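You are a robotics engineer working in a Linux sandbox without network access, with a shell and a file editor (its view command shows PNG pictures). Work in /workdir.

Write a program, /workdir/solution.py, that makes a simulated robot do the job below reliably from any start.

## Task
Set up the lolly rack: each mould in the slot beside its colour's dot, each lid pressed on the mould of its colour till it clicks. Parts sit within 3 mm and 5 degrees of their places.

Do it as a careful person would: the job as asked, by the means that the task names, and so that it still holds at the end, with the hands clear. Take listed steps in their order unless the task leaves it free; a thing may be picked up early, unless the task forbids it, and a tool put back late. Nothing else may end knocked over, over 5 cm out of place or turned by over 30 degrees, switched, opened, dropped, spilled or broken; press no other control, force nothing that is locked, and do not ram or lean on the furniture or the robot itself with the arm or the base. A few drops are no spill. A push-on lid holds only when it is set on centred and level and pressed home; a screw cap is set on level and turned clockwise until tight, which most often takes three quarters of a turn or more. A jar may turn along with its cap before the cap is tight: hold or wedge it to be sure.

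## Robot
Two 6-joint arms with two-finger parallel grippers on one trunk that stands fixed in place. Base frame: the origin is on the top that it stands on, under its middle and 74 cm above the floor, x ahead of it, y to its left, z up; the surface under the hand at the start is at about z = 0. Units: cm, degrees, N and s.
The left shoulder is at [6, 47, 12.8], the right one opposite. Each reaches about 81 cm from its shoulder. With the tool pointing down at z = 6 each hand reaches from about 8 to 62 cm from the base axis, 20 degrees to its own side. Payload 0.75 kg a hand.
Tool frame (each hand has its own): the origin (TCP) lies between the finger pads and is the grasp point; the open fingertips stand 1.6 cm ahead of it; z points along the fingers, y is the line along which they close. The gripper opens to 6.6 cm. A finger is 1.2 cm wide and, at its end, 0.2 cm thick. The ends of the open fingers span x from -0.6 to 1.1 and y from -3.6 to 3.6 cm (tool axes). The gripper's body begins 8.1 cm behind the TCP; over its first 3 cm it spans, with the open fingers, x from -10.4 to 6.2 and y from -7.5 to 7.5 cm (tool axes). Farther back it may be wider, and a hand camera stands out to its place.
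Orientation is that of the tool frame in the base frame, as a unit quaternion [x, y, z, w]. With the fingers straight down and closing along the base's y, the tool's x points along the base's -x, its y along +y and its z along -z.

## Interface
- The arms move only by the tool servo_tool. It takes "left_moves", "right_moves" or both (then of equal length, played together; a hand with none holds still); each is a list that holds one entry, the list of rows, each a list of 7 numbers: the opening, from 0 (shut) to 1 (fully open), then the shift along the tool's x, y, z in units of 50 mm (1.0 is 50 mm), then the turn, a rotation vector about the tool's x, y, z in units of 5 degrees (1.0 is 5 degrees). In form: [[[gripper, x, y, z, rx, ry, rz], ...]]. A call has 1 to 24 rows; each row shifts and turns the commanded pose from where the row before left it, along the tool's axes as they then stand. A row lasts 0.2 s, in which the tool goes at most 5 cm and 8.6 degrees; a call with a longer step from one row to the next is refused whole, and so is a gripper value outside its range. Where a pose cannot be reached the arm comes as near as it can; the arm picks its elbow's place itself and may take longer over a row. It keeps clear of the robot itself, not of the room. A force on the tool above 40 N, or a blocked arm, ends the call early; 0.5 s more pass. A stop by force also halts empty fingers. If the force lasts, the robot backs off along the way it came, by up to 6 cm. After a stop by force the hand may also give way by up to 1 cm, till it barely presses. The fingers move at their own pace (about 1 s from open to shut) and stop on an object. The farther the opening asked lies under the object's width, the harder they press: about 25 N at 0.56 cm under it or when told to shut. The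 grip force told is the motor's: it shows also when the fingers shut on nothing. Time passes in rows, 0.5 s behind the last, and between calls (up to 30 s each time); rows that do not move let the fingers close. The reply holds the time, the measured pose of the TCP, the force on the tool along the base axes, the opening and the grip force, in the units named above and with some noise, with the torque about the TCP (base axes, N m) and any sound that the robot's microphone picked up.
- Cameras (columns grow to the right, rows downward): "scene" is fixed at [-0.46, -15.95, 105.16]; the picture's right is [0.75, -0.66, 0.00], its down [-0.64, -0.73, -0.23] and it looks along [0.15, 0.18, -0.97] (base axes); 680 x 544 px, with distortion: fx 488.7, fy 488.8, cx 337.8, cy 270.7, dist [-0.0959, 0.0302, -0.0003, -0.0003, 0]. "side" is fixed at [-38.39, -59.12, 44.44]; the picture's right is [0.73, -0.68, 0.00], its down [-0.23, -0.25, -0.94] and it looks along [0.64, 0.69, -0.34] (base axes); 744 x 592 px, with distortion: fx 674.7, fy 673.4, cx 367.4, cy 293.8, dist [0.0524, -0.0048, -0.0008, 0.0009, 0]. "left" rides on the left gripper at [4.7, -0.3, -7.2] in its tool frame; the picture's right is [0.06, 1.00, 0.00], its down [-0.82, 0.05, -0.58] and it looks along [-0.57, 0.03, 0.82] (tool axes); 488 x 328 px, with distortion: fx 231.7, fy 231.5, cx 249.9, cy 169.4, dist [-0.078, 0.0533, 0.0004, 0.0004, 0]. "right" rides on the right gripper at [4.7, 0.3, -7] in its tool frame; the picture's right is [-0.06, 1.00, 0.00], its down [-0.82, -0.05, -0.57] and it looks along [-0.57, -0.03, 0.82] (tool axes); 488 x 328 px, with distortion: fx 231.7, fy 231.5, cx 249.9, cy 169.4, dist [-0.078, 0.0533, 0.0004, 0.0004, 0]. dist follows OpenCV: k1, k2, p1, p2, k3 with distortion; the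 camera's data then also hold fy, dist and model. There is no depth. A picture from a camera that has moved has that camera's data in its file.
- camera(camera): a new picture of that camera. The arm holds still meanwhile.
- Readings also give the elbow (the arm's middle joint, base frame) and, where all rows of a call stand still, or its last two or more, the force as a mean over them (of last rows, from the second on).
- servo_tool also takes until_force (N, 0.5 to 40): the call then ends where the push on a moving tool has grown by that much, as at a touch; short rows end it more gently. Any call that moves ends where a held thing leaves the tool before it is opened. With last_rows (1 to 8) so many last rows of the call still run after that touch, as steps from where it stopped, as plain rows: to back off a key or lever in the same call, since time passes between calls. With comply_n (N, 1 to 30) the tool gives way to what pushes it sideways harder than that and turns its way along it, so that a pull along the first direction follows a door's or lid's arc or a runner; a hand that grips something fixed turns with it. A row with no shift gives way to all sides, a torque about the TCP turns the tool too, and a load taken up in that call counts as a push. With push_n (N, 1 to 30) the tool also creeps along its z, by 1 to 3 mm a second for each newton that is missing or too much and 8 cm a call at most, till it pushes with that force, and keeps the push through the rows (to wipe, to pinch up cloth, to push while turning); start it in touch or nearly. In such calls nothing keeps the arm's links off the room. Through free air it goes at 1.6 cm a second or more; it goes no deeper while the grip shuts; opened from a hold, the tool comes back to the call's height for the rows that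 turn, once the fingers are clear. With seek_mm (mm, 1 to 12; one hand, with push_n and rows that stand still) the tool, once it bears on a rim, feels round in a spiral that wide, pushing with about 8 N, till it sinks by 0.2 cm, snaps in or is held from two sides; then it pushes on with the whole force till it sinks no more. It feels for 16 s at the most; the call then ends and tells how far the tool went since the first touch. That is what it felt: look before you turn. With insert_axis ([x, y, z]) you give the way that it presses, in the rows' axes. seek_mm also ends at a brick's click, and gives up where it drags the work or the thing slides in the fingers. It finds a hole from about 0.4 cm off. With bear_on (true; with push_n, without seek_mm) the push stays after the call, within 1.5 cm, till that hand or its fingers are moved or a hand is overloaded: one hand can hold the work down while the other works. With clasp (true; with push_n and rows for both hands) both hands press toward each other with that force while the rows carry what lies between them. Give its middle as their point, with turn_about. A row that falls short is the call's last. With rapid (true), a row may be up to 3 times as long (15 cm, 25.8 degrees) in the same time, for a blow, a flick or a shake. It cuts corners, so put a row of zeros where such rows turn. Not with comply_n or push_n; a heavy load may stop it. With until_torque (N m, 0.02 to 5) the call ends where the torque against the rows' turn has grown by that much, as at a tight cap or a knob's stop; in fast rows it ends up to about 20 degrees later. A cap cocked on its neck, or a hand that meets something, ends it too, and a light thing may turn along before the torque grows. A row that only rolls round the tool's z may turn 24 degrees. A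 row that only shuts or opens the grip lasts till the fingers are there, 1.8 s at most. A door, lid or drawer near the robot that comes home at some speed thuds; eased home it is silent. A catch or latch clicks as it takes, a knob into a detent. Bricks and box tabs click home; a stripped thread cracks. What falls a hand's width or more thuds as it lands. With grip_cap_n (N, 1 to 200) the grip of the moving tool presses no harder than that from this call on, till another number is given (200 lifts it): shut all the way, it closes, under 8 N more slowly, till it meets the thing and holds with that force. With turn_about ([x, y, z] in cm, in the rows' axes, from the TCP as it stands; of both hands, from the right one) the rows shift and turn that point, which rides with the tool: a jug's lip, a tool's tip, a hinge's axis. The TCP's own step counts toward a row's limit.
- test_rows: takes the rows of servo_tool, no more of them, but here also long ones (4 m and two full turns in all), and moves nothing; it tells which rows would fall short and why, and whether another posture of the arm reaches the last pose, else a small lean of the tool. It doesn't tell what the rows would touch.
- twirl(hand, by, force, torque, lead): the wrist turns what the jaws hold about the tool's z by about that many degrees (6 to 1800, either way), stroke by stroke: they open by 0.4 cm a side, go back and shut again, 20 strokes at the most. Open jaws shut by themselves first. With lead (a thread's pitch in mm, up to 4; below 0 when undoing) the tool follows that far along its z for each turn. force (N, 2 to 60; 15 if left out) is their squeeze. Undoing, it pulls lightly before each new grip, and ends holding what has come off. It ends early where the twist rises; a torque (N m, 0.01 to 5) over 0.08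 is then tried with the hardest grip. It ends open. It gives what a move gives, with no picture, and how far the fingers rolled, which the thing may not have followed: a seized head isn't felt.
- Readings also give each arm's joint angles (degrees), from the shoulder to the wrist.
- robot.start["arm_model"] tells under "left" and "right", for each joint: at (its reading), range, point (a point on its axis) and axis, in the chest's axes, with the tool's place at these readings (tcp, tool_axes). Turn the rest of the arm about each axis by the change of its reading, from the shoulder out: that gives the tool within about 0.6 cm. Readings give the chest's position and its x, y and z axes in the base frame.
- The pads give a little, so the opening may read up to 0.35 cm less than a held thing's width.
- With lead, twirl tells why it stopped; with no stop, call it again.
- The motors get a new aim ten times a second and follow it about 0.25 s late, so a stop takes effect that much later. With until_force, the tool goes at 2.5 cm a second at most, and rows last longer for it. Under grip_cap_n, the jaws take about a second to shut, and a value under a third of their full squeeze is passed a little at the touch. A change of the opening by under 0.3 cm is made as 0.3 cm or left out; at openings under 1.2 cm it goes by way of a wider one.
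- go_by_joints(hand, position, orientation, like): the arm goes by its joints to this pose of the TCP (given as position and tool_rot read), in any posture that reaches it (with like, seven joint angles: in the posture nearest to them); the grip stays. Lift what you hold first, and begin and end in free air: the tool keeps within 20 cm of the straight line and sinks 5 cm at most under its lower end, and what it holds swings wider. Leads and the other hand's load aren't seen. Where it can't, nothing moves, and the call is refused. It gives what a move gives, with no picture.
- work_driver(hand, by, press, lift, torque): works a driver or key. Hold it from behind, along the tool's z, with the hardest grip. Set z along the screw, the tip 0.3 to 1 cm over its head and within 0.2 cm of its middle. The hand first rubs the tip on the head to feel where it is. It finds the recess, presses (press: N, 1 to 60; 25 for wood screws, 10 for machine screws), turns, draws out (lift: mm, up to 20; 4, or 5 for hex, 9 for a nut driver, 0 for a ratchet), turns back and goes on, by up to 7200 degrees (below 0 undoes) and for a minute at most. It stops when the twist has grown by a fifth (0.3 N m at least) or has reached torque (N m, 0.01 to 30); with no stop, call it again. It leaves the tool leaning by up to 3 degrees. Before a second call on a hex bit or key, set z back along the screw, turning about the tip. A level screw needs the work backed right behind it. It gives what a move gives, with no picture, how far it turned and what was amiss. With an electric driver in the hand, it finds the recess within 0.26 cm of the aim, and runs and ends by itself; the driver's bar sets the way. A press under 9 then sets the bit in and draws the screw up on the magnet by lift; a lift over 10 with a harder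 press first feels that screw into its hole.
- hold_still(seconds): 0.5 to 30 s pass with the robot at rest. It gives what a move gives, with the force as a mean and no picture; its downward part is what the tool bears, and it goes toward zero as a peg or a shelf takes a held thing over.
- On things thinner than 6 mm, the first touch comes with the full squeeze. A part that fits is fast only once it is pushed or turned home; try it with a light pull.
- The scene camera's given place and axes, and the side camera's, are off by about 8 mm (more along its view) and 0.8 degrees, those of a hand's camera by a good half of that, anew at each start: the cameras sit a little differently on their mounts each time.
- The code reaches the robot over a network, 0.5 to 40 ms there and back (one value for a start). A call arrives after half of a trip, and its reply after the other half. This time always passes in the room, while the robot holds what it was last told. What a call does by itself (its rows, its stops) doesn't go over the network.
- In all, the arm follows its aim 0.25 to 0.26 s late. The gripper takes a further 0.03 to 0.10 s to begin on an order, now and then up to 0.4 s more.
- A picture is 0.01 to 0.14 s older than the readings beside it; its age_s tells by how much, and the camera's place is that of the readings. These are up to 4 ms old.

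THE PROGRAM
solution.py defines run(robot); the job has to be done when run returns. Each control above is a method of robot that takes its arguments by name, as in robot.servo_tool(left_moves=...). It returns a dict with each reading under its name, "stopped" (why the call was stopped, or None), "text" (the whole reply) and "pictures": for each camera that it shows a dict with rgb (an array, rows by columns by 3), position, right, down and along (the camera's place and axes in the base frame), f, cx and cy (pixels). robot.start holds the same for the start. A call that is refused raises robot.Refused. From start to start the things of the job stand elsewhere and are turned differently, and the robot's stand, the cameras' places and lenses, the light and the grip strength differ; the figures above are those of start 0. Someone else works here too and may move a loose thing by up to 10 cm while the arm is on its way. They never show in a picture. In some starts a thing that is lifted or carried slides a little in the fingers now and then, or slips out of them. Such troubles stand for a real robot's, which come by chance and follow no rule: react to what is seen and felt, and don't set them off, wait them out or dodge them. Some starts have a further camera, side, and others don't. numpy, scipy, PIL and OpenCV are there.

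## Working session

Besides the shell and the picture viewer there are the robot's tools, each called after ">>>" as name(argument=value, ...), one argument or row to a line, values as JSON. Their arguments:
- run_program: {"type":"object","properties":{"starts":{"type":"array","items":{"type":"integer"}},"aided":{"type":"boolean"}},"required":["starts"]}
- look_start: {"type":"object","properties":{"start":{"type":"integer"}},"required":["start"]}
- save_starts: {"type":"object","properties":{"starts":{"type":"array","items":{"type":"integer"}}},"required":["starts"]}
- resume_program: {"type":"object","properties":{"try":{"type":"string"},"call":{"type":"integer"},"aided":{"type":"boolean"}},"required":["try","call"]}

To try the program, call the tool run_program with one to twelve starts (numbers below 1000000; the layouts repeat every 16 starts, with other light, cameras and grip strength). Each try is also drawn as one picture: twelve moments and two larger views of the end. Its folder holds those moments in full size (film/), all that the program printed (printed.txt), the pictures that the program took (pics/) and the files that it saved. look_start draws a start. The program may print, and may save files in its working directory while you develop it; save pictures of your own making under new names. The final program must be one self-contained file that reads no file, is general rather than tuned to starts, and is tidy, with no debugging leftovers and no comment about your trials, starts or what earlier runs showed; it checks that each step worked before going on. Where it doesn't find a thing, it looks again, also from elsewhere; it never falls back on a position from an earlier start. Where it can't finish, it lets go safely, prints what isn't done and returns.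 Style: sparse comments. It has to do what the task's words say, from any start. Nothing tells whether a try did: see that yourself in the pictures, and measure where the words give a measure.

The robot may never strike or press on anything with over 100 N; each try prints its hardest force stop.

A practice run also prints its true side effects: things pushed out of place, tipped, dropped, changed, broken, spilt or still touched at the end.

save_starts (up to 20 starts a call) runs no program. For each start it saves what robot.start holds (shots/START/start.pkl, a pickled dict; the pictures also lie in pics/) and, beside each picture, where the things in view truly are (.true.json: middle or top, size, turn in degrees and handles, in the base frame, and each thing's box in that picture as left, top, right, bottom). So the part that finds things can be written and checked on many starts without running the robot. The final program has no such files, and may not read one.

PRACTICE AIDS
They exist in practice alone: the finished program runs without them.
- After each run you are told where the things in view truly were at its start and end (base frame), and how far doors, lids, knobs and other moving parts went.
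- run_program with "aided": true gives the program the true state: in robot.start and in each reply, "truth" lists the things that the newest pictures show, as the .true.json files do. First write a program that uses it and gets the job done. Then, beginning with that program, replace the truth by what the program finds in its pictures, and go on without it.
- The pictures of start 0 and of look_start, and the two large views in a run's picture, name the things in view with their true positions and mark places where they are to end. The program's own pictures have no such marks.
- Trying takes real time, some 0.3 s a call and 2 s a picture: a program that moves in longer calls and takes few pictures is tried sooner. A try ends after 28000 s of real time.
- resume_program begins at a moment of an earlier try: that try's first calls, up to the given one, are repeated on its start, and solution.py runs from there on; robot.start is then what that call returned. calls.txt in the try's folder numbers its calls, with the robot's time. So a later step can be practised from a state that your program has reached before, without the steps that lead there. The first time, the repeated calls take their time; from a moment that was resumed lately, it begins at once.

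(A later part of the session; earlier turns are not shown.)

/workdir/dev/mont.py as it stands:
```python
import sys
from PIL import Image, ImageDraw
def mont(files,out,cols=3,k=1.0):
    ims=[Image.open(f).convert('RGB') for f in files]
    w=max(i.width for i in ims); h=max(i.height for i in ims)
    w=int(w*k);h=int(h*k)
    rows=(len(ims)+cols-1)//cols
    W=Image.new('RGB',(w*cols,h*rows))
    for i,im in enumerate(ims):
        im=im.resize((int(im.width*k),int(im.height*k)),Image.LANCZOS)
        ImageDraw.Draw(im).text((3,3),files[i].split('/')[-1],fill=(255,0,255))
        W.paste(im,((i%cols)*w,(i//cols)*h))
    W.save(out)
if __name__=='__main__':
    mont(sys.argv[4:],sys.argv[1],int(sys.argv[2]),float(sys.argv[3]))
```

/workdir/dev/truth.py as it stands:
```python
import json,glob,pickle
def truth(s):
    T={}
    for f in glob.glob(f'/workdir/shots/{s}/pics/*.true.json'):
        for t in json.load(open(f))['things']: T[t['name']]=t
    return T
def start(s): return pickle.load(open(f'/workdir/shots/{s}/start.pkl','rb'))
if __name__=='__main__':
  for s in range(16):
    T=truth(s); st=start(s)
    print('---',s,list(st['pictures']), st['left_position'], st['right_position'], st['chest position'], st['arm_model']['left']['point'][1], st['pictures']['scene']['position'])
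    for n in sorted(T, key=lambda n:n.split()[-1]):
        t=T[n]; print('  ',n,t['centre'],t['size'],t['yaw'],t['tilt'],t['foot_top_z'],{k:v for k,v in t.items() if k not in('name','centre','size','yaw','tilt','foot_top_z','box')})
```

View /workdir/dev/a.png

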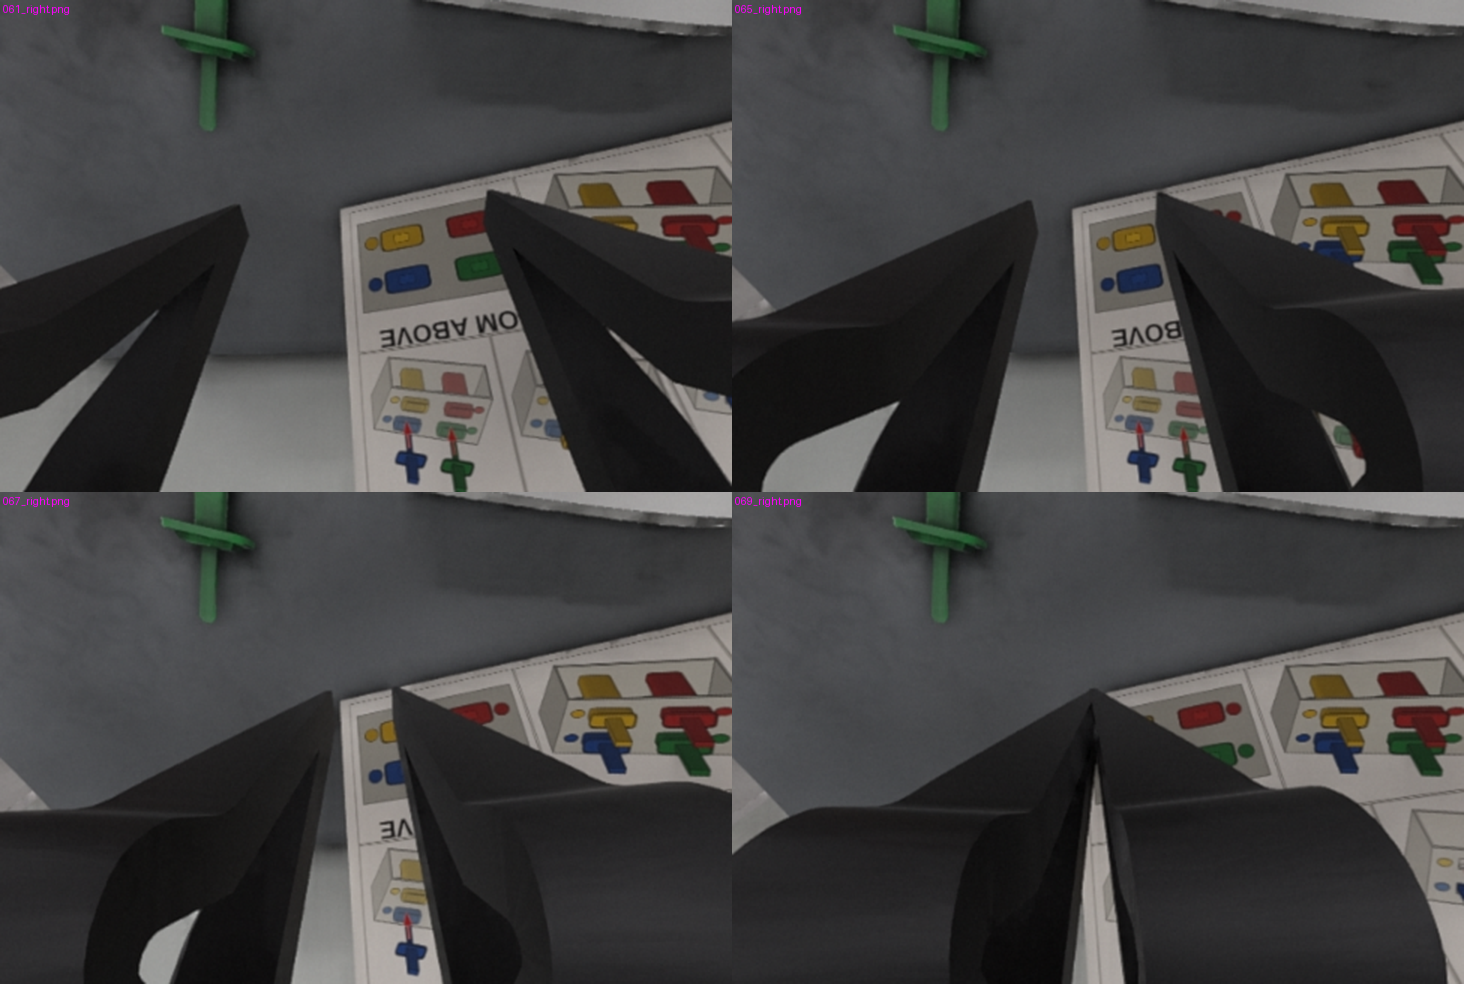

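```bash
mkdir -p /workdir/src; cd /workdir; cat > src/geo.py <<'E'
import itertools
import math

import cv2
import numpy as np
from scipy import ndimage, optimize
from scipy.spatial.transform import Rotation

X, Y, Z = np.eye(3)


def unit(v):
    v = np.asarray(v, float)
    return v / max(np.linalg.norm(v), 1e-12)


def rot(vec):
    """Rotation matrix of a rotation vector in radians."""
    return cv2.Rodrigues(np.asarray(vec, float).reshape(3, 1))[0]


def rotvec(R):
    return Rotation.from_matrix(R).as_rotvec()


def turn(axis, degrees):
    return rot(unit(axis) * math.radians(degrees))


def angle(R):
    return math.degrees(math.acos(min(1.0, max(-1.0, (np.trace(R[:3, :3]) - 1) / 2))))


def between(a, b):
    return math.degrees(math.acos(min(1.0, max(-1.0, float(unit(a) @ unit(b))))))


def pose(R=None, p=(0, 0, 0)):
    T = np.eye(4)
    if R is not None:
        T[:3, :3] = R
    T[:3, 3] = p
    return T


def inv(T):
    return pose(T[:3, :3].T, -T[:3, :3].T @ T[:3, 3])


def apply(T, pts):
    return np.asarray(pts, float) @ T[:3, :3].T + T[:3, 3]


def shifted(T, v):
    return pose(T[:3, :3], T[:3, 3] + v)


def nudged(T, d):
    """T shifted by d[:3] and turned about its own origin by d[3:], both in the outer frame."""
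    return pose(rot(d[3:]) @ T[:3, :3], T[:3, 3] + d[:3])


def offset(A, B):
    """The d with nudged(A, d) == B."""
    return np.r_[B[:3, 3] - A[:3, 3], rotvec(B[:3, :3] @ A[:3, :3].T)]


def yaw_of(T):
    return math.degrees(math.atan2(T[1, 0], T[0, 0]))


def flat(x, y, yaw, z=0.0):
    return pose(turn(Z, yaw), (x, y, z))


def tool_pose(reply, hand):
    return pose(Rotation.from_quat(reply[hand + "_tool_rot"]).as_matrix(), reply[hand + "_position"])


class Kinematics:
    """A six-joint arm with a spherical wrist, built from the robot's arm model."""

    REAL = [0, 1, 3, 4, 5, 6]

    def __init__(self, model, chest):
        self.at = np.array(model["at"])[self.REAL]
        self.limits = np.array(model["range"])[self.REAL]
        self.points = apply(chest, np.array(model["point"])[self.REAL])
        self.axes = np.array([unit(a) for a in np.array(model["axis"])[self.REAL]]) @ chest[:3, :3].T
        u, _, vt = np.linalg.svd(np.array(model["tool_axes"]).T)
        self.tool = chest @ pose(u @ vt, model["tcp"])
        self.shoulder, elbow, wrist = self.points[1], self.points[2], self.points[4]
        self.upper = np.linalg.norm(elbow - self.shoulder)
        self.fore = np.linalg.norm(wrist - elbow)
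        self.hand = np.linalg.norm(self.tool[:3, 3] - wrist)
        self.waist_sign = np.sign(self.axes[0][2])
        out = np.cross(self.axes[1], Z)
        self.azimuth0 = math.degrees(math.atan2(out[1], out[0]))
        self.upper0 = math.degrees(math.atan2((elbow - self.shoulder) @ out, (elbow - self.shoulder)[2]))
        self.fore0 = math.degrees(math.atan2((wrist - elbow) @ out, (wrist - elbow)[2]))
        self.roll_sign = np.sign(self.axes[3] @ (wrist - elbow))
        self.spin_sign = np.sign(self.axes[5] @ self.tool[:3, 2])
        side = self.axes[4]
        self.spin0 = math.degrees(math.atan2(np.cross(side, self.tool[:3, 1]) @ self.tool[:3, 2], side @ self.tool[:3, 1]))

    def chain(self, q):
        """The tool's pose, and the points and axes of the joints."""
        T, points, axes = np.eye(4), [], []
        for p, a, d in zip(self.points, self.axes, np.radians(q - self.at)):
            points.append(T[:3, :3] @ p + T[:3, 3])
            axes.append(T[:3, :3] @ a)
            R = rot(a * d)
            T = T @ pose(R, p - R @ p)
        return T @ self.tool, np.array(points), np.array(axes)

    def jacobian(self, q):
        T, points, axes = self.chain(q)
        return np.vstack([np.cross(axes, T[:3, 3] - points).T, axes.T])

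    def solve(self, T, margin=3.0):
        """All elbow-up postures for a tool pose that keep a margin to the joints' limits."""
        z = T[:3, 2]
        w = T[:3, 3] - self.hand * z - self.shoulder
        r, d = math.hypot(w[0], w[1]), math.sqrt(w @ w)
        if not 12 < d < self.upper + self.fore - 0.9 or r < 6:
            return []
        azimuth = math.atan2(w[1], w[0])
        line = math.atan2(r, w[2])
        upper = line - math.acos((self.upper ** 2 + d * d - self.fore ** 2) / (2 * self.upper * d))
        fore = line + math.acos((self.fore ** 2 + d * d - self.upper ** 2) / (2 * self.fore * d))
        c, s = math.cos(azimuth), math.sin(azimuth)
        side = np.array([-s, c, 0.0])
        up = np.array([c * math.cos(fore), s * math.cos(fore), -math.sin(fore)])
        along = np.array([c * math.sin(fore), s * math.sin(fore), math.cos(fore)])
        q0 = self.at[0] + self.waist_sign * (math.degrees(azimuth) - self.azimuth0)
        q1 = self.at[1] + math.degrees(upper) - self.upper0
        q2 = self.at[2] + math.degrees(fore - upper) - (self.fore0 - self.upper0)
        found = []
        for flip in (1, -1):
            roll = math.atan2(flip * (z @ side), flip * (z @ up))
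            bend = flip * math.degrees(math.acos(min(1.0, max(-1.0, z @ along))))
            pin = side * math.cos(roll) - up * math.sin(roll)
            spin = math.degrees(math.atan2(-(pin @ T[:3, 0]) * -1, pin @ T[:3, 1]))
            q = np.array([q0, q1, q2, self.roll_sign * math.degrees(roll), bend,
                          self.at[5] + self.spin_sign * (-spin - self.spin0)])
            q = (q + 180) % 360 - 180
            if np.all(q > self.limits[:, 0] + margin) and np.all(q < self.limits[:, 1] - margin):
                found.append(q)
        return found


def chest_pose(start):
    return pose(np.array(start["chest axes"]).T, start["chest position"])
E
cat > dev/tk.py <<'E'
import sys; sys.path[:0]=['/workdir/src','/workdir/dev']
from geo import *
from truth import *
rng=np.random.default_rng(0)
for s in (0,8):
  st=start(s)
  for h in('left','right'):
    k=Kinematics(st['arm_model'][h],chest_pose(st))
    print(h,k.upper,k.fore,k.hand,k.at, k.solve(k.tool), k.tool[:3,3], st[h+'_position'])
    for i in range(4):
        q=np.array([rng.uniform(-60,80),rng.uniform(-30,40),rng.uniform(40,120),rng.uniform(-100,100),rng.uniform(-90,110),rng.uniform(-150,150)])
        print(q.round(1),[x.round(1) for x in k.solve(k.chain(q)[0])])
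E
python3 dev/tk.py
```

```text
left 30.584463478700684 29.996070333096437 19.971131665526816 [5.110e+01 1.296e+01 6.987e+01 4.000e-02 9.781e+01 5.096e+01] [array([ 5.11075233e+01,  1.29640158e+01,  6.98643277e+01,  4.14351404e-03,
        9.77981266e+01, -5.10472729e+01])] [32.41285  14.263516 24.49    ] [32.43, 14.25, 24.47]
[ 29.2 -11.1  43.3 -96.7  72.7 123.8] [array([  29.2,  -11.1,   43.3,  -96.7,   72.7, -123.9]), array([ 29.2, -11.1,  43.3,  83.3, -72.7,  56.1])]
[  24.9   21.1   83.5   87.    73.2 -149.2] [array([ 24.9,  21.1,  83.5,  87. ,  73.2, 149.1]), array([ 24.9,  21.1,  83.5, -93. , -73.2, -30.9])]
[ 60.  -27.6  98.4 -64.9  82.6  12.4] [array([ 60. , -27.6,  98.4, -64.9,  82.6, -12.5]), array([ 60. , -27.6,  98.4, 115.1, -82.6, 167.5])]
[-18.   -0.4  42.3 -75.1  44.1  44.2] [array([-18. ,  -0.4,  42.3, -75.2,  44.1, -44.3]), array([-18. ,  -0.4,  42.3, 104.8, -44.1, 135.7])]
right 30.585908672967484 30.006749785128346 19.97220568699221 [6.0370e+01 1.8780e+01 5.3460e+01 5.0000e-02 1.0862e+02 6.0250e+01] [array([ 6.03855430e+01,  1.87652608e+01,  5.34824461e+01,  6.58758762e-03,
        1.08580675e+02, -6.03553446e+01])] [27.518176 -9.105506 28.48    ] [27.53, -9.13, 28.47]
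[ 26.2  -3.1 119.8  96.2  47.1  45.1] [array([ 26.2,  -3.2, 119.8,  96.1,  47.1, -45.3]), array([ 26.2,  -3.2, 119.8, -83.9, -47.1, 134.7])]
[ 36.4  -2.8  50.8  44.3  15.1 -56.9] [array([36.4, -2.8, 50.8, 44.5, 15. , 57. ]), array([  36.4,   -2.8,   50.8, -135.5,  -15. , -123. ])]
[  8.   32.3 114.7 -28.4  24.3 -53.4] [array([  8. ,  32.3, 114.7, -28.4,  24.3,  53.4]), array([   8. ,   32.3,  114.7,  151.6,  -24.3, -126.6])]
[ 23.2  -6.3  71.3  78.1 -44.6  37. ] [array([  23.2,   -6.3,   71.3, -101.9,   44.6,  143. ]), array([ 23.2,  -6.3,  71.3,  78.1, -44.6, -37. ])]
left 30.5848426613731 29.997323808781214 19.97148216839121 [ 0.13 -3.84 99.13 -0.12 85.43  0.15] [array([ 0.13690503, -3.85177523, 99.14319102, -0.11874445, 85.39019113,
       -0.25603767])] [39.569392 46.972086 20.39    ] [39.57, 46.95, 20.43]
[ -48.2   28.3  103.   -52.1   85.3 -132.4] [array([-48.2,  28.3, 103. , -52.1,  85.3, 132.3]), array([-48.2,  28.3, 103. , 127.9, -85.3, -47.7])]
[ -12.9  -19.5   76.    59.3  -43.9 -134.4] [array([ -13. ,  -19.5,   76. , -120.8,   43.8,  -45.7]), array([-13. , -19.5,  76. ,  59.2, -43.8, 134.3])]
[ -3.4 -16.1  47.3  16.1 -30.3  51.6] [array([  -3.3,  -16.1,   47.2, -163.9,   30.3,  128.4]), array([ -3.3, -16.1,  47.2,  16.1, -30.3, -51.6])]
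[-32.1  35.9  69.2 -78.9  35.8 128.1] [array([ -32.1,   36. ,   69.2,  -79. ,   35.8, -128.3]), array([-32.1,  36. ,  69.2, 101. , -35.8,  51.7])]
right 30.593551608283267 29.99508342525654 19.980553045421036 [ 3.5960e+01 -1.0350e+01  7.5620e+01 -9.0000e-02  1.1518e+02  3.5830e+01] [array([ 35.97240417, -10.36026274,  75.63037817,  -0.11600088,
       115.13529285, -35.93302613])] [ 28.313832 -30.825666  35.95    ] [28.34, -30.85, 35.94]
[  1.7  36.8  80.  -15.   34.  148.5] [array([   1.7,   36.8,   79.9,  -15. ,   34.1, -148.7]), array([  1.7,  36.8,  79.9, 165. , -34.1,  31.3])]
[ 72.9   2.2 100.6  -0.5  15.9  85.7] [array([ 72.9,   2.2, 100.6,  -0.7,  15.9, -86. ])]
[ -1.9  21.4  96.9  86.4 -67.   68.7] [array([ -2. ,  21.4,  96.9, -93.5,  67. , 111.2]), array([ -2. ,  21.4,  96.9,  86.5, -67. , -68.8])]
[ 69.8  37.8  41.2  72.7 106.2 137.2] [array([  69.8,   37.8,   41.1,   72.7,  106.3, -137.3])]
```

```bash
cd /workdir; python3 - <<'E'
s=open('src/geo.py').read()
s=s.replace("math.atan2(-(pin @ T[:3, 0]) * -1, pin @ T[:3, 1])","math.atan2(pin @ T[:3, 0], pin @ T[:3, 1])").replace("(-spin - self.spin0)","(spin - self.spin0)")
s+='''

class View:
    """A picture with its camera's lens and pose."""

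    def __init__(self, data):
        self.rgb = np.asarray(data["rgb"])[:, :, :3]
        self.height, self.width = self.rgb.shape[:2]
        self.f = np.array([data["f"], data.get("fy", data["f"])], float)
        self.c = np.array([data["cx"], data["cy"]], float)
        self.dist = np.array(data.get("dist", np.zeros(5)), float)
        u, _, vt = np.linalg.svd(np.array([data["right"], data["down"], data["along"]], float).T)
        self.T = pose(u @ vt, data["position"])

    def pixels(self, cam):
        """Pixels of points given in the camera's frame."""
        n = cam[..., :2] / np.maximum(cam[..., 2:], 0.3)
        x, y = n[..., 0], n[..., 1]
        k1, k2, p1, p2, k3 = self.dist
        r2 = np.minimum(x * x + y * y, 2.2)
        gain = 1 + r2 * (k1 + r2 * (k2 + r2 * k3))
        d = np.stack([x * gain + 2 * p1 * x * y + p2 * (r2 + 2 * x * x),
                      y * gain + 2 * p2 * x * y + p1 * (r2 + 2 * y * y)], -1)
        return d * self.f + self.c

    def project(self, pts):
        return self.pixels(apply(inv(self.T), pts))

    def rays(self, uv):
        K = np.array([[self.f[0], 0, self.c[0]], [0, self.f[1], self.c[1]], [0, 0, 1]])
        n = cv2.undistortPoints(np.asarray(uv, float).reshape(-1, 1, 2), K, self.dist).reshape(-1, 2)
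        return np.c_[n, np.ones(len(n))] @ self.T[:3, :3].T

    def on_plane(self, uv, z):
        d = self.rays(uv)
        return self.T[:3, 3] + d * ((z - self.T[2, 3]) / np.minimum(d[:, 2], -1e-3))[:, None]
'''
open('src/geo.py','w').write(s)
E
python3 dev/tk.py | tail -4
cat > dev/simple.py <<'E'
import sys,pickle; sys.path[:0]=['/workdir/src','/workdir/dev']
from geo import *
def tool(p,yaw=0,tilt=0,lean=0):
    # camera looks toward yaw; tilt>0 tips the fingers toward yaw; lean about tool x
    return pose(turn(Z,yaw)@turn(Y,-tilt)@np.diag([-1.,1,-1])@turn(X,lean),p)
class S:
    def __init__(s,robot):
        s.r=robot; s.last=robot.start; s.cmd={h:tool_pose(robot.start,h) for h in('left','right')}; s.g={'left':1,'right':1}
        s.kin={h:Kinematics(robot.start['arm_model'][h],chest_pose(robot.start)) for h in('left','right')}
        s.log=[]
    def move(s,h,T,g=None,step=3.,astep=7.,**kw):
        if g is not None: s.g[h]=g
        A=s.cmd[h]; d=offset(A,T); n=max(1,int(np.ceil(max(np.linalg.norm(d[:3])/step,np.degrees(np.linalg.norm(d[3:]))/astep))))
        rows=[];P=A
        for i in range(1,n+1):
            Q=nudged(A,d*i/n); D=inv(P)@Q; rows.append([s.g[h]]+list(map(float,D[:3,3]/5))+list(map(float,np.degrees(rotvec(D[:3,:3]))/5))); P=Q
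        for i in range(0,n,24):
            s.last=s.r.servo_tool(**{h+'_moves':[rows[i:i+24]]},**kw)
            if s.last['stopped']: print('STOP',s.last['stopped']); s.cmd[h]=tool_pose(s.last,h); return s.last
        s.cmd[h]=T
        return s.last
    def pic(s,c,tag=''):
        p=s.r.camera(camera=c); s.log.append(dict(cam=c,tag=tag,pic=p['pictures'][c],read={k:v for k,v in s.last.items() if k not in('pictures',)},cmd={h:s.cmd[h].copy() for h in s.cmd},truth=p.get('truth')))
        return p
    def save(s): pickle.dump(dict(start=s.r.start,log=s.log),open('log.pkl','wb'))
E
cat > solution.py <<'E'
import sys; sys.path[:0]=['/workdir/src','/workdir/dev']
from simple import *
def run(robot):
    s=S(robot); T={t['name']:t for t in robot.start['truth']}
    c=np.array(T['lolly rack']['centre']); c[2]=8.2
    park={'left':tool([30,45,30],0),'right':tool([30,-45,30],0)}
    for h in park: s.move(h,shifted(s.cmd[h],[-3,0,30-s.cmd[h][2,3]])); s.move(h,park[h])
    s.pic('scene')
    for h,base in(('left',-60),('right',60)):
        for yaw,tilt,lean,d in [(0,0,0,20),(0,0,0,14),(0,0,0,20),(40,0,0,18),(80,0,0,18),(40,0,0,18),(0,0,0,18),(-40,0,0,18),(-80,0,0,18),(0,20,0,18),(0,40,15,16),(0,20,25,18),(0,20,-25,18),(0,-10,0,18),(0,0,0,18)]:
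            P=tool([0,0,0],base+yaw,tilt,lean)
            look=P[:3,:3]@np.array([4.7-(d+7)*math.sin(.33),0,-7+(d+7)*math.cos(.33)])
            P[:3,3]=c-look
            if not s.kin[h].solve(P): print('skip',h,yaw,tilt,lean,d); continue
            s.move(h,P); s.pic(h,f'{yaw},{tilt},{lean},{d}')
        s.move(h,park[h])
    s.save()
E
```

```text
[  1.7  36.8  80.  -15.   34.  148.5] [array([  1.7,  36.8,  79.9, -15. ,  34.1, 148.5]), array([  1.7,  36.8,  79.9, 165. , -34.1, -31.5])]
[ 72.9   2.2 100.6  -0.5  15.9  85.7] [array([ 72.9,   2.2, 100.6,  -0.7,  15.9,  85.9])]
[ -1.9  21.4  96.9  86.4 -67.   68.7] [array([  -2. ,   21.4,   96.9,  -93.5,   67. , -111.3]), array([ -2. ,  21.4,  96.9,  86.5, -67. ,  68.7])]
[ 69.8  37.8  41.2  72.7 106.2 137.2] [array([ 69.8,  37.8,  41.1,  72.7, 106.3, 137.2])]
```

>>> run_program(
  starts=[11],
  aided=true,
)

```text
start 11: the program ran to its end; ended at 52 s after 49 calls; force stops 0; side effects: none; picture: runs/003_start11/film.png
truly, at the start (base frame, cm): lolly rack middle [28.1, 1.9, 4.1], turned -16.0 degrees; red mould middle [41.2, 45.5, 4.4], turned -52.0 degrees; yellow mould middle [48.2, 24.6, 4.4], turned 63.0 degrees; green mould middle [31.1, 19.6, 4.4], turned -173.0 degrees; blue mould middle [23.7, 31.6, 4.4], turned 95.0 degrees; red lid middle [33.5, -19.4, 1.8], turned 138.0 degrees; yellow lid middle [24.7, -17.0, 1.8], turned -85.0 degrees; green lid middle [49.0, -27.5, 1.8], turned 163.0 degrees; blue lid middle [31.3, -32.9, 6.8], turned -90.0 degrees; lid holder middle [34.3, -32.8, 3.4], turned -90.0 degrees; leaflet middle [60.9, -1.7, 13.3], turned -90.0 degrees
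truly, at the end (base frame, cm): lolly rack middle [28.1, 1.9, 4.1], turned -16.0 degrees; red mould middle [41.2, 45.5, 4.4], turned -52.0 degrees; yellow mould middle [48.2, 24.6, 4.4], turned 63.0 degrees; green mould middle [31.1, 19.6, 4.4], turned -173.0 degrees; blue mould middle [23.7, 31.6, 4.4], turned 95.0 degrees; red lid middle [33.5, -19.4, 1.8], turned 138.0 degrees; yellow lid middle [24.7, -17.0, 1.8], turned -85.0 degrees; green lid middle [49.0, -27.5, 1.8], turned 163.0 degrees; blue lid middle [31.3, -32.9, 6.8], turned -90.0 degrees; lid holder middle [34.3, -32.8, 3.4], turned -90.0 degrees
skip left 0 -10 0 18
skip right 0 0 0 20
skip right 0 0 0 20
skip right 40 0 0 18
skip right 80 0 0 18
skip right 40 0 0 18
skip right -40 0 0 18
skip right -80 0 0 18
skip right 0 -10 0 18
```

```bash
cd /workdir; ls runs/003_start11 runs/003_start11/pics/*.png | head -40; python3 dev/mont.py dev/a.png 4 0.9 $(ls runs/003_start11/pics/*_{left,right}.png | grep -v 000_)
```

```text
runs/003_start11/pics/000_left.png
runs/003_start11/pics/000_right.png
runs/003_start11/pics/000_scene.png
runs/003_start11/pics/000_side.png
runs/003_start11/pics/006_scene.png
runs/003_start11/pics/008_left.png
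runs/003_start11/pics/010_left.png
runs/003_start11/pics/013_left.png
runs/003_start11/pics/015_left.png
runs/003_start11/pics/017_left.png
runs/003_start11/pics/020_left.png
runs/003_start11/pics/022_left.png
runs/003_start11/pics/024_left.png
runs/003_start11/pics/027_left.png
runs/003_start11/pics/029_left.png
runs/003_start11/pics/031_left.png
runs/003_start11/pics/034_left.png
runs/003_start11/pics/036_left.png
runs/003_start11/pics/038_left.png
runs/003_start11/pics/042_right.png
runs/003_start11/pics/044_right.png
runs/003_start11/pics/047_right.png
runs/003_start11/pics/049_right.png
runs/003_start11/pics/051_right.png
runs/003_start11/pics/053_right.png
runs/003_start11/pics/056_right.png

runs/003_start11:
calls.txt
film
film.png
log.pkl
pics
printed.txt
solution.py
```

View /workdir/dev/a.png

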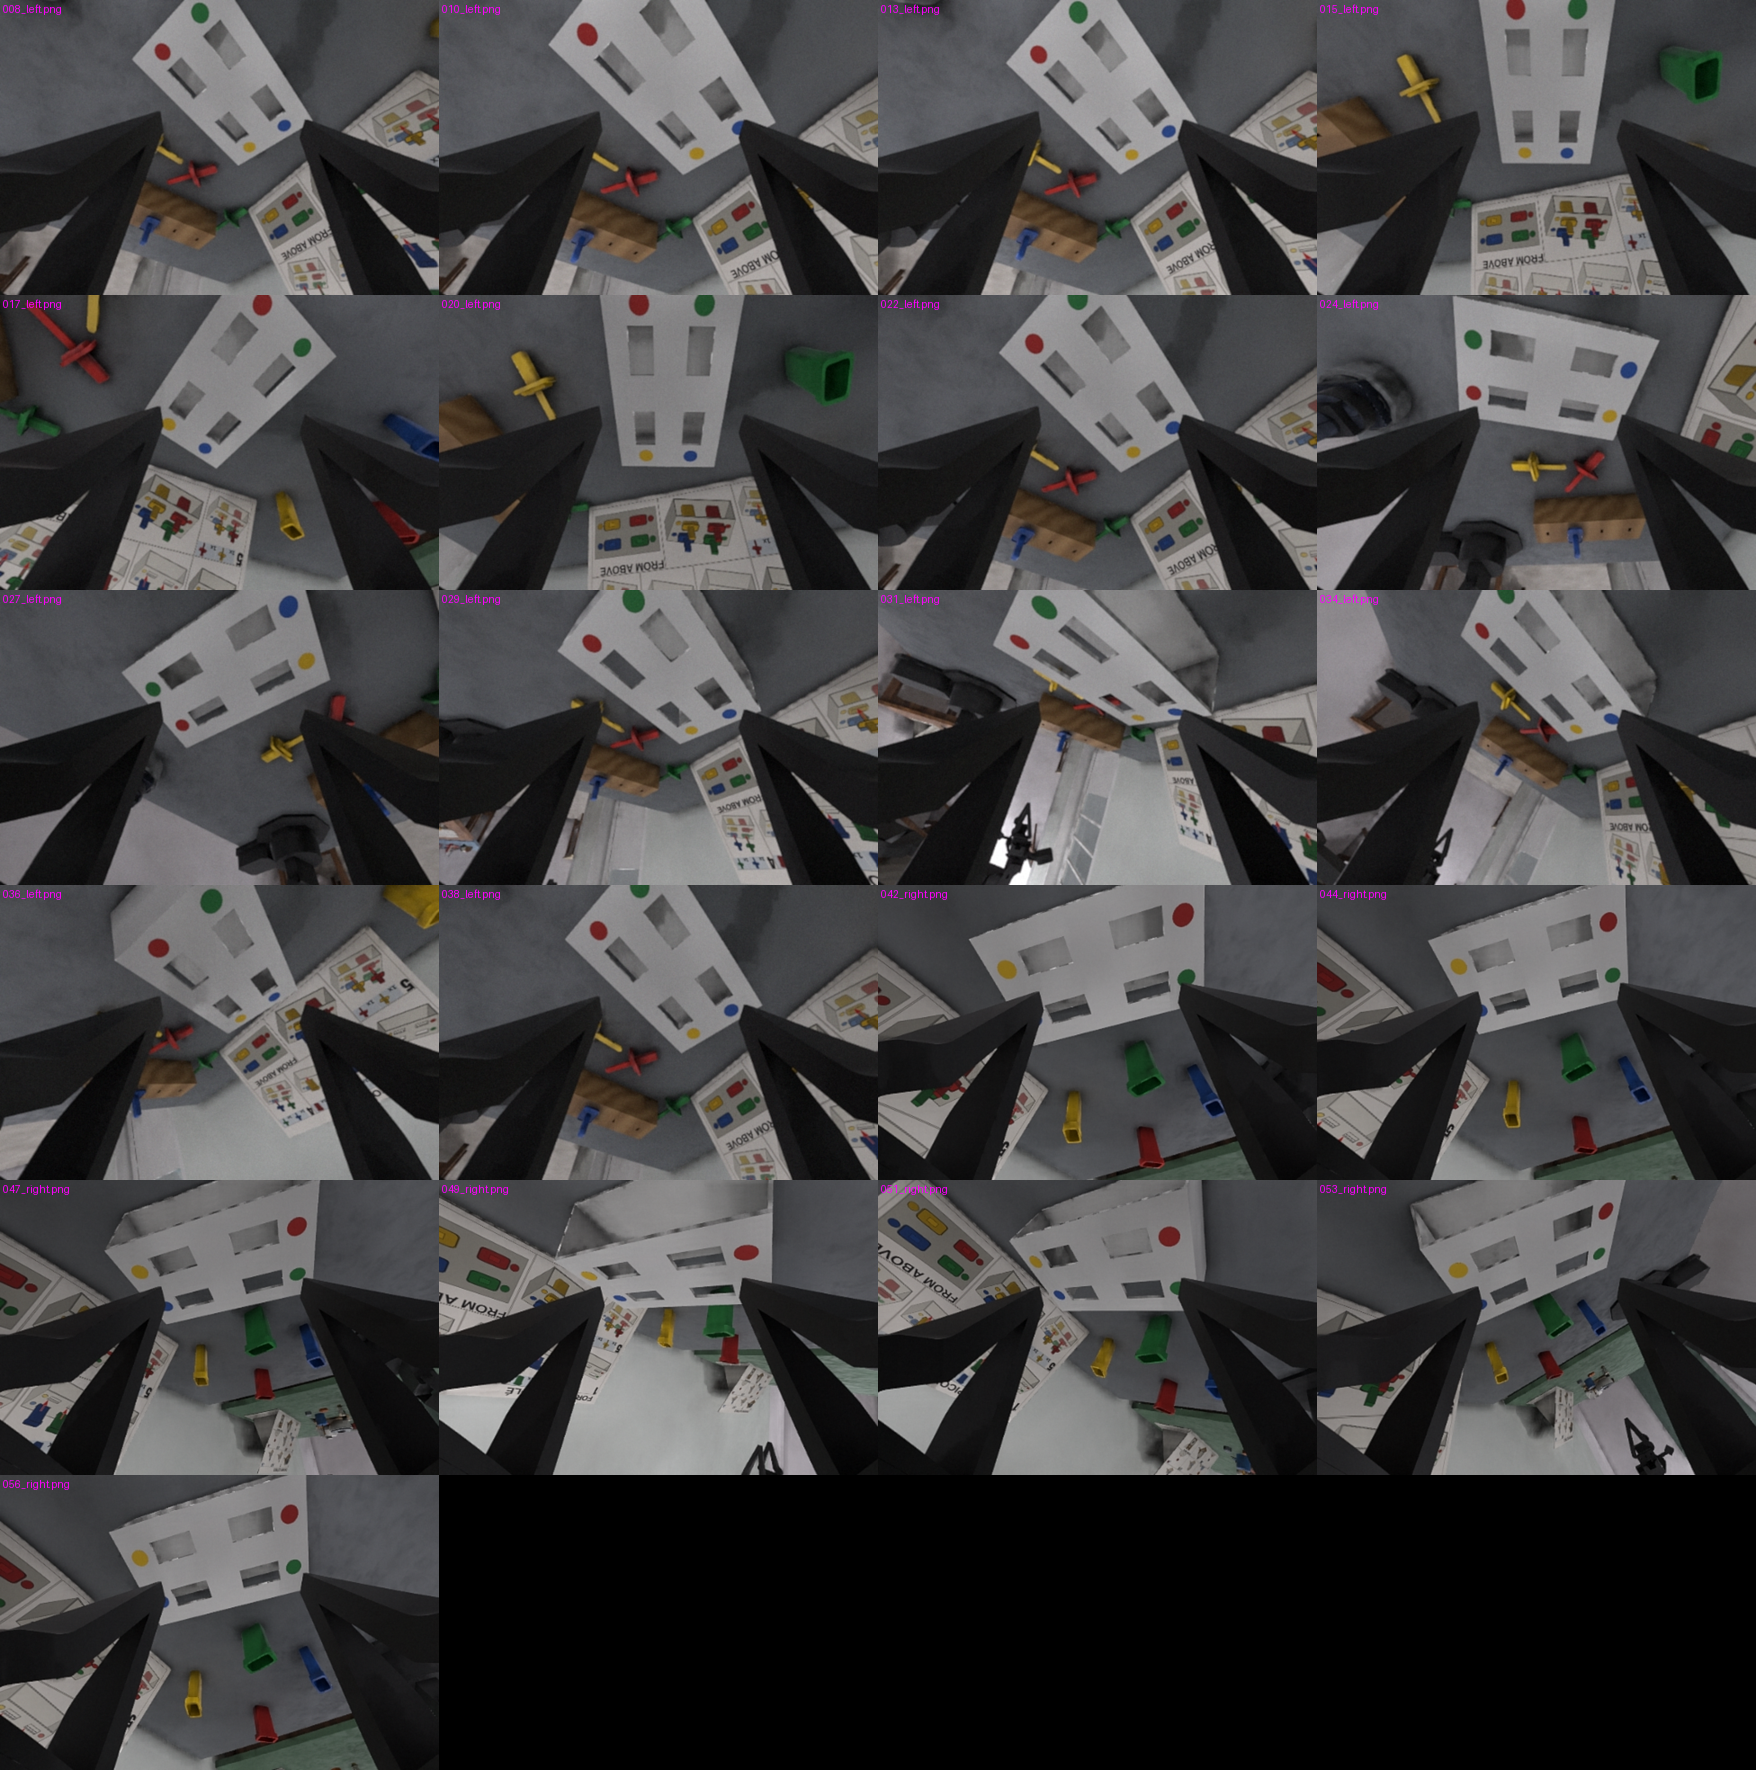

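```bash
cd /workdir; cat > dev/rk1.py <<'E'
import sys,pickle; sys.path[:0]=['/workdir/src','/workdir/dev']
from geo import *
L=pickle.load(open('runs/003_start11/log.pkl','rb'))
def masks(rgb):
    hsv=cv2.cvtColor(rgb,cv2.COLOR_RGB2HSV); h,s,v=[hsv[...,i].astype(int) for i in range(3)]
    ok=(s>90)&(v>35)
    return dict(red=ok&((h<6)|(h>170)),yellow=ok&(h>17)&(h<35),green=ok&(h>50)&(h<85),blue=ok&(h>100)&(h<125))
TR=flat(28.1,1.9,-16,8.2)
a,b=8.6,2.9
D=dict(red=(-a,-b,0),green=(-a,b,0),blue=(a,b,0),yellow=(a,-b,0))
out=[]
for e in L['log']:
    v=View(e['pic']); M=masks(v.rgb); P=[];U=[]
    for c in D:
        n,lab,st,cen=cv2.connectedComponentsWithStats(M[c].astype(np.uint8))
        uv=v.project(apply(TR,D[c])); 
        best=[(np.linalg.norm(cen[i]-uv),i) for i in range(1,n) if st[i,4]>20 and st[i,1]>0 and st[i,4]>0.7*st[i,2]*st[i,3]]
        if best and min(best)[0]<35: P.append(D[c]);U.append(cen[min(best)[1]])
    if len(P)<4: continue
    r=optimize.least_squares(lambda d:(v.pixels(apply(inv(v.T)@nudged(TR,d),P))-U).ravel(),np.zeros(6))
    T=nudged(TR,r.x); print(e['cam'],e['tag'],r.x[:3].round(2),np.degrees(r.x[3:]).round(1),np.abs(r.fun).max().round(2))
    gx,gy=np.meshgrid(np.arange(-12,12,.04),np.arange(8,-8,-.04))
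    uv=v.project(apply(T,np.stack([gx,gy,0*gx],-1))).astype(np.float32)
    im=cv2.remap(v.rgb,uv[...,0],uv[...,1],cv2.INTER_CUBIC)
    for x in range(-12,12): im[::6,int((x+12)/.04)]=(255,0,255)
    for y in range(-8,8): im[int((y+8)/.04),::6]=(255,0,255)
    out.append(im)
out=out[:4]
cv2.imwrite('dev/a.png',np.vstack([np.hstack(out[:2]),np.hstack(out[2:4])])[...,::-1])
E
python3 dev/rk1.py
```

```text
scene  [-1.67 -1.62  2.92] [-0.2  5.3 -0.4] 0.09
left 0,0,0,20 [0.77 0.76 0.32] [ 1.4  1.7 -1.3] 0.62
left 0,0,0,20 [0.8  0.8  0.36] [ 1.4  1.3 -1. ] 0.71
left -40,0,0,18 [0.9  0.61 0.07] [ 0.4 -0.1 -0.9] 0.73
left -80,0,0,18 [0.81 0.35 0.17] [-0.4 -2.2 -0.4] 0.77
right 0,0,0,18 [ 0.61 -0.9  -0.21] [-0.8 -0.6 -1.8] 2.64
right 0,20,0,18 [ 0.59 -0.74 -0.42] [ 0.  -0.3 -0.2] 1.77
right 0,0,0,18 [ 0.63 -0.92 -0.31] [-1.  -0.6 -1.5] 3.23
```

View /workdir/dev/a.png

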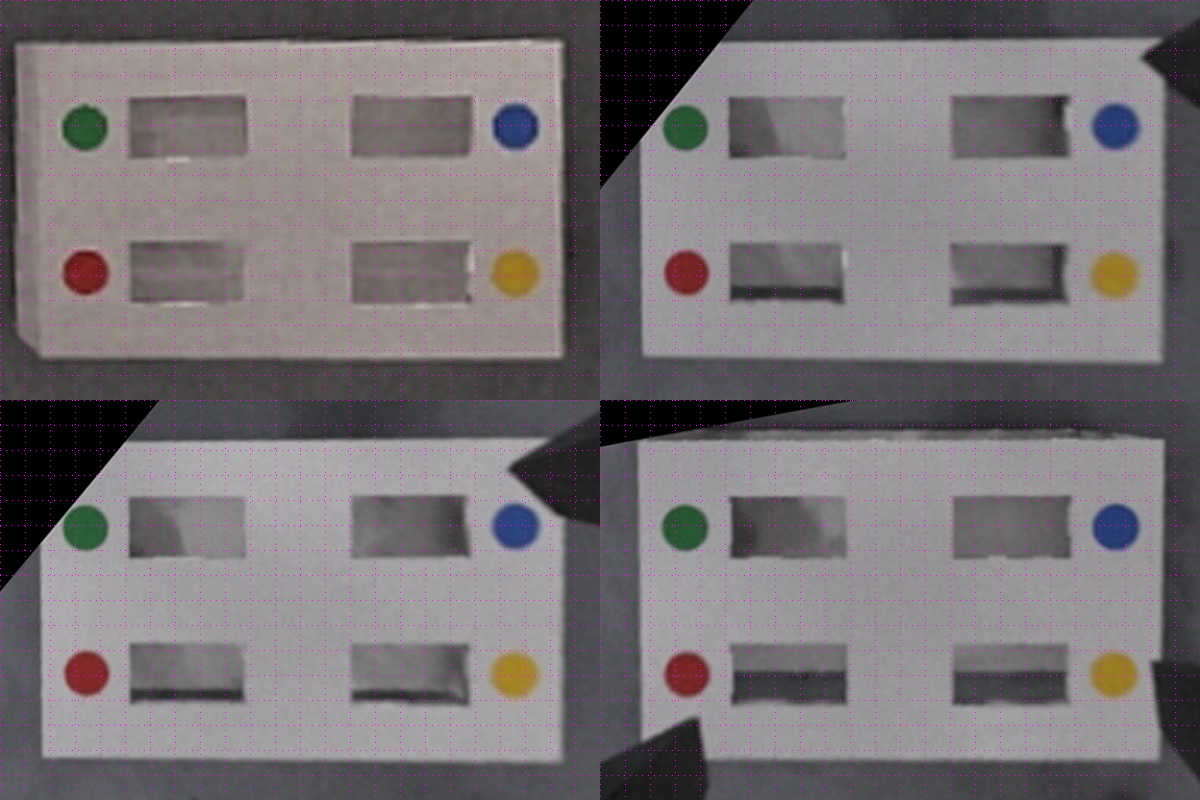

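```bash
cd /workdir; cat > dev/rk2.py <<'E'
import sys,pickle; sys.path[:0]=['/workdir/src','/workdir/dev']
from geo import *
def rect_pts(cx,cy,hx,hy,step,z=0):
    P=[];N=[]
    for (ax,h,k) in((0,hx,hy),(1,hy,hx)):
        t=np.linspace(-k+.3,k-.3,max(2,int(2*k/step)))
        for s in(-1,1):
            p=np.zeros((len(t),3)); p[:,ax]=s*h; p[:,1-ax]=t; n=np.zeros((len(t),3)); n[:,ax]=s
            P.append(p+[cx,cy,z]);N.append(n)
    return np.vstack(P),np.vstack(N)
def rack_pts(g):
    a,b,r,sx,sy,hx,hy,W,H=g
    P,N=rect_pts(0,0,W,H,.6); P=[P];N=[N]; K=[np.zeros(len(P[0]))]
    t=np.arange(16)*np.pi/8; c=np.c_[np.cos(t),np.sin(t),0*t]
    for i in(-1,1):
        for j in(-1,1):
            p,n=rect_pts(i*sx,j*sy,hx,hy,.4401); P.append(p);N.append(-n);K.append(np.ones(len(p)))
            P.append(c*r+[i*a,j*b,0]);N.append(-c);K.append(np.full(16,2))
    return np.vstack(P),np.vstack(N),np.concatenate(K)
G0=np.array([8.65,2.95,.9,4.5,2.95,2.35,1.22,10.5,6.5])
def samp(img,uv): return cv2.remap(img,uv[...,0].astype(np.float32),uv[...,1].astype(np.float32),cv2.INTER_LINEAR,borderValue=np.nan)
def normals(v,T,P,N):
    C=inv(v.T)@T; uv=v.pixels(apply(C,P)); t=v.pixels(apply(C,P+.05*np.cross(Z,N)))-uv; o=v.pixels(apply(C,P+.05*N))-uv
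    n=np.c_[t[:,1],-t[:,0]]; n/=np.linalg.norm(n,axis=1)[:,None]; n*=np.sign((n*o).sum(1))[:,None]
    return uv,n
def fit(v,T,g=G0):
    img=v.rgb.min(2).astype(np.float32); dark=cv2.dilate(((v.rgb.max(2)<48)).astype(np.uint8),np.ones((7,7)))>0
    img[dark]=np.nan
    P,N,K=rack_pts(g); uv,n=normals(v,T,P,N)
    sh=np.stack(np.meshgrid(np.arange(-40,41,2),np.arange(-40,41,2)),-1).reshape(-1,2)
    q=uv[None]+sh[:,None]
    sc=np.nan_to_num(np.clip(samp(img,q-3*n)-samp(img,q+3*n),-40,60)).sum(1); s=sh[sc.argmax()]
    C=apply(inv(v.T),T[:3,3]); T=shifted(T,v.T[:3,:2]@(s/v.f*C[2]))
    for reach in(10,7,5,3,2,2):
        uv,n=normals(v,T,P,N); t=np.arange(-reach-1,reach+1.01,.5)
        pr=samp(img,uv[:,None]+t[None,:,None]*n[:,None]); gr=pr[:,:-4]+pr[:,1:-3]-pr[:,3:-1]-pr[:,4:]; t=t[2:-2]
        ok=np.isfinite(gr).all(1); gr=np.nan_to_num(gr); i=gr.argmax(1); ok&=(i>0)&(i<len(t)-1)&(gr.max(1)>25); i=np.clip(i,1,len(t)-2); k=np.arange(len(i))
        a,b,c=gr[k,i-1],gr[k,i],gr[k,i+1]; d=t[i]+.25*(a-c)/np.minimum(a-2*b+c,-1e-6)
        E=uv+d[:,None]*n
        r=optimize.least_squares(lambda x:((v.pixels(apply(inv(v.T)@nudged(T,x),P[ok]))-E[ok])*n[ok]).sum(1),np.zeros(6),loss='cauchy',f_scale=reach/6)
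        T=nudged(T,r.x)
    return T,ok,E,n,r.fun
if __name__=='__main__':
    L=pickle.load(open('runs/003_start11/log.pkl','rb')); TR=flat(28.1,1.9,-16,8.2)
    obs=[]
    for e in L['log'][1:]:
        v=View(e['pic']); T,ok,E,n,f=fit(v,TR); obs.append((v,T,ok,E,n))
        h=e['cam']; tool=tool_pose(e['read'],h); true=TR@inv(T)@tool; d=offset(tool,true)
        print(h,e['tag'].ljust(14),ok.sum(),np.median(np.abs(f)).round(2),d[:3].round(2),np.degrees(d[3:]).round(1),'tool:',(tool[:3,:3].T@d[:3]).round(2),np.degrees(tool[:3,:3].T@d[3:]).round(1),np.delete(e['read'][h+'_joint angles'],2))
    def res(x):
        P,_,K=rack_pts(np.r_[x[:7],10.5,x[7]]);R=[]
        for i,(v,T,ok,E,n) in enumerate(obs): R.append(((v.pixels(apply(inv(v.T)@nudged(T,x[8+6*i:14+6*i]),P[ok]))-E[ok])*n[ok]).sum(1))
        return np.concatenate(R)
    r=optimize.least_squares(res,np.r_[G0[:7],6.5,np.zeros(6*len(obs))],loss='cauchy',f_scale=.3); print(r.x[:8].round(3),np.median(np.abs(r.fun)))
E
python3 dev/rk2.py
```

```text
left 0,0,0,20       239 0.14 [-0.68 -0.27  0.02] [-1.4  0.4  0.9] tool: [ 0.11 -0.72 -0.03] [ 1.  -1.  -0.9] [ 6.410e+01  2.270e+01  5.020e+01 -1.000e-01  1.069e+02  4.400e+00]
left 0,0,0,14       219 0.16 [-0.7  -0.27  0.05] [-1.6  0.5  0.8] tool: [ 0.11 -0.74 -0.05] [ 1.2 -1.1 -0.9] [64.1 25.3 55.8 -0.1 98.2  4.1]
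left 0,0,0,20       255 0.15 [-0.68 -0.38 -0.04] [-1.3  0.5  0.7] tool: [ 0.01 -0.78  0.03] [ 1.1 -0.9 -0.7] [ 6.430e+01  2.540e+01  4.930e+01 -1.000e-01  1.071e+02  4.100e+00]
left 40,0,0,18      243 0.14 [-0.5  -0.3  -0.06] [-1.7  0.2  0.7] tool: [ 0.37 -0.46  0.06] [ 1.7 -0.4 -0.7] [ 66.8  26.9  47.   -0.4 106.4  46.2]
left 80,0,0,18      233 0.14 [-0.18 -0.15  0.04] [-1.9  0.4  0.6] tool: [ 0.22 -0.08 -0.04] [ 1.6  1.  -0.6] [ 67.7  33.9  35.2  -0.3 110.5  87.3]
left 40,0,0,18      242 0.14 [-0.5  -0.29 -0.03] [-1.8  0.3  0.8] tool: [ 0.37 -0.44  0.03] [ 1.8 -0.3 -0.7] [ 6.680e+01  2.870e+01  4.700e+01 -1.000e-01  1.059e+02  4.700e+01]
left 0,0,0,18       230 0.16 [-0.68 -0.33  0.05] [-1.4  0.4  0.9] tool: [ 0.06 -0.76 -0.05] [ 1.1 -1.  -0.9] [ 64.4  25.9  51.7  -0.3 104.    4.5]
left -40,0,0,18     251 0.21 [-0.57 -0.14  0.01] [-1.4  1.1  0.7] tool: [-0.23 -0.54 -0.01] [ 0.9 -1.6 -0.7] [ 61.7  26.   49.   -0.2 105.1 -38.2]
left -80,0,0,18     221 0.18 [-0.39  0.1  -0.02] [-1.2  1.4  0.7] tool: [-0.23 -0.33  0.02] [ 0.  -1.9 -0.6] [ 60.2  32.9  36.7  -0.3 110.4 -79.7]
left 0,20,0,18      238 0.22 [-0.66 -0.29  0.09] [-1.8  0.7  1. ] tool: [ 0.04 -0.71 -0.11] [ 1.1 -1.2 -1.4] [65.5 -1.5 95.3 -2.  67.2  5.6]
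left 0,40,15,16     205 0.14 [-0.24 -0.17  0.4 ] [-1.6  0.7  1.6] tool: [-0.27 -0.35 -0.21] [ 0.1 -1.6 -1.8] [ 48.4 -11.7 123.8  37.6  38.6 -41.5]
left 0,20,25,18     231 0.14 [-0.42 -0.26  0.51] [-1.6  0.4  1.7] tool: [-0.19 -0.65 -0.22] [ 0.5 -1.9 -1.3] [ 41.2   3.   94.8  31.4  74.  -30.3]
left 0,20,-25,18    198 0.17 [-0.57 -0.1  -0.4 ] [-1.8  1.3  0.4] tool: [ 0.32 -0.63  0.05] [ 1.7 -0.4 -1.4] [ 88.    7.9  88.2 -31.8  80.1  36.9]
left 0,0,0,18       215 0.15 [-0.75 -0.28 -0.01] [-1.6  0.3  0.7] tool: [ 0.13 -0.79 -0.  ] [ 1.1 -1.2 -0.8] [ 64.7  23.6  52.6  -0.6 103.3   4.6]
right 0,0,0,14       225 0.33 [-0.01  0.43  0.26] [1.4 1.8 2.2] tool: [-0.37  0.23 -0.26] [-2.3 -0.3 -2.2] [ 66.   35.7  39.6  -0.4 104.8   6.2]
right 0,0,0,18       226 0.21 [-0.05  0.38  0.22] [1.6 1.6 2.6] tool: [-0.3   0.23 -0.22] [-2.2 -0.6 -2.6] [ 66.1  36.8  30.   -0.4 113.2   6.2]
right 0,20,0,18      210 0.16 [-0.14  0.13  0.48] [1.6 1.3 1.4] tool: [-0.19  0.18 -0.44] [-2.2 -0.8 -0.7] [68.2  5.9 86.4 -3.3 69.7  9. ]
right 0,40,15,16     205 0.12 [-0.3  -0.41  0.11] [-0.4  1.5  0.5] tool: [ 0.32 -0.05 -0.41] [-1.1  1.1  0. ] [ 85.8  -0.9 112.7 -43.5  47.5  55.6]
right 0,20,25,18     171 0.15 [-0.43 -0.07 -0.04] [-0.   2.   1.7] tool: [ 0.27  0.28 -0.2 ] [-2.2  0.5 -1.3] [ 88.3  15.6  78.  -32.2  82.4  35.9]
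right 0,20,-25,18    196 0.15 [0.32 0.18 0.76] [ 3.1 -0.2  0.3] tool: [-0.56  0.08 -0.63] [-1.3 -2.6 -1. ] [ 45.6   7.6  88.9  30.   72.8 -25.4]
right 0,0,0,18       216 0.29 [-0.03  0.42  0.3 ] [1.7 1.7 2.5] tool: [-0.35  0.24 -0.29] [-2.3 -0.6 -2.4] [ 66.   34.6  34.2   0.  110.8   5.9]
[8.63  2.997 0.922 4.487 2.994 2.358 1.257 6.512] 0.09671731802438212
```

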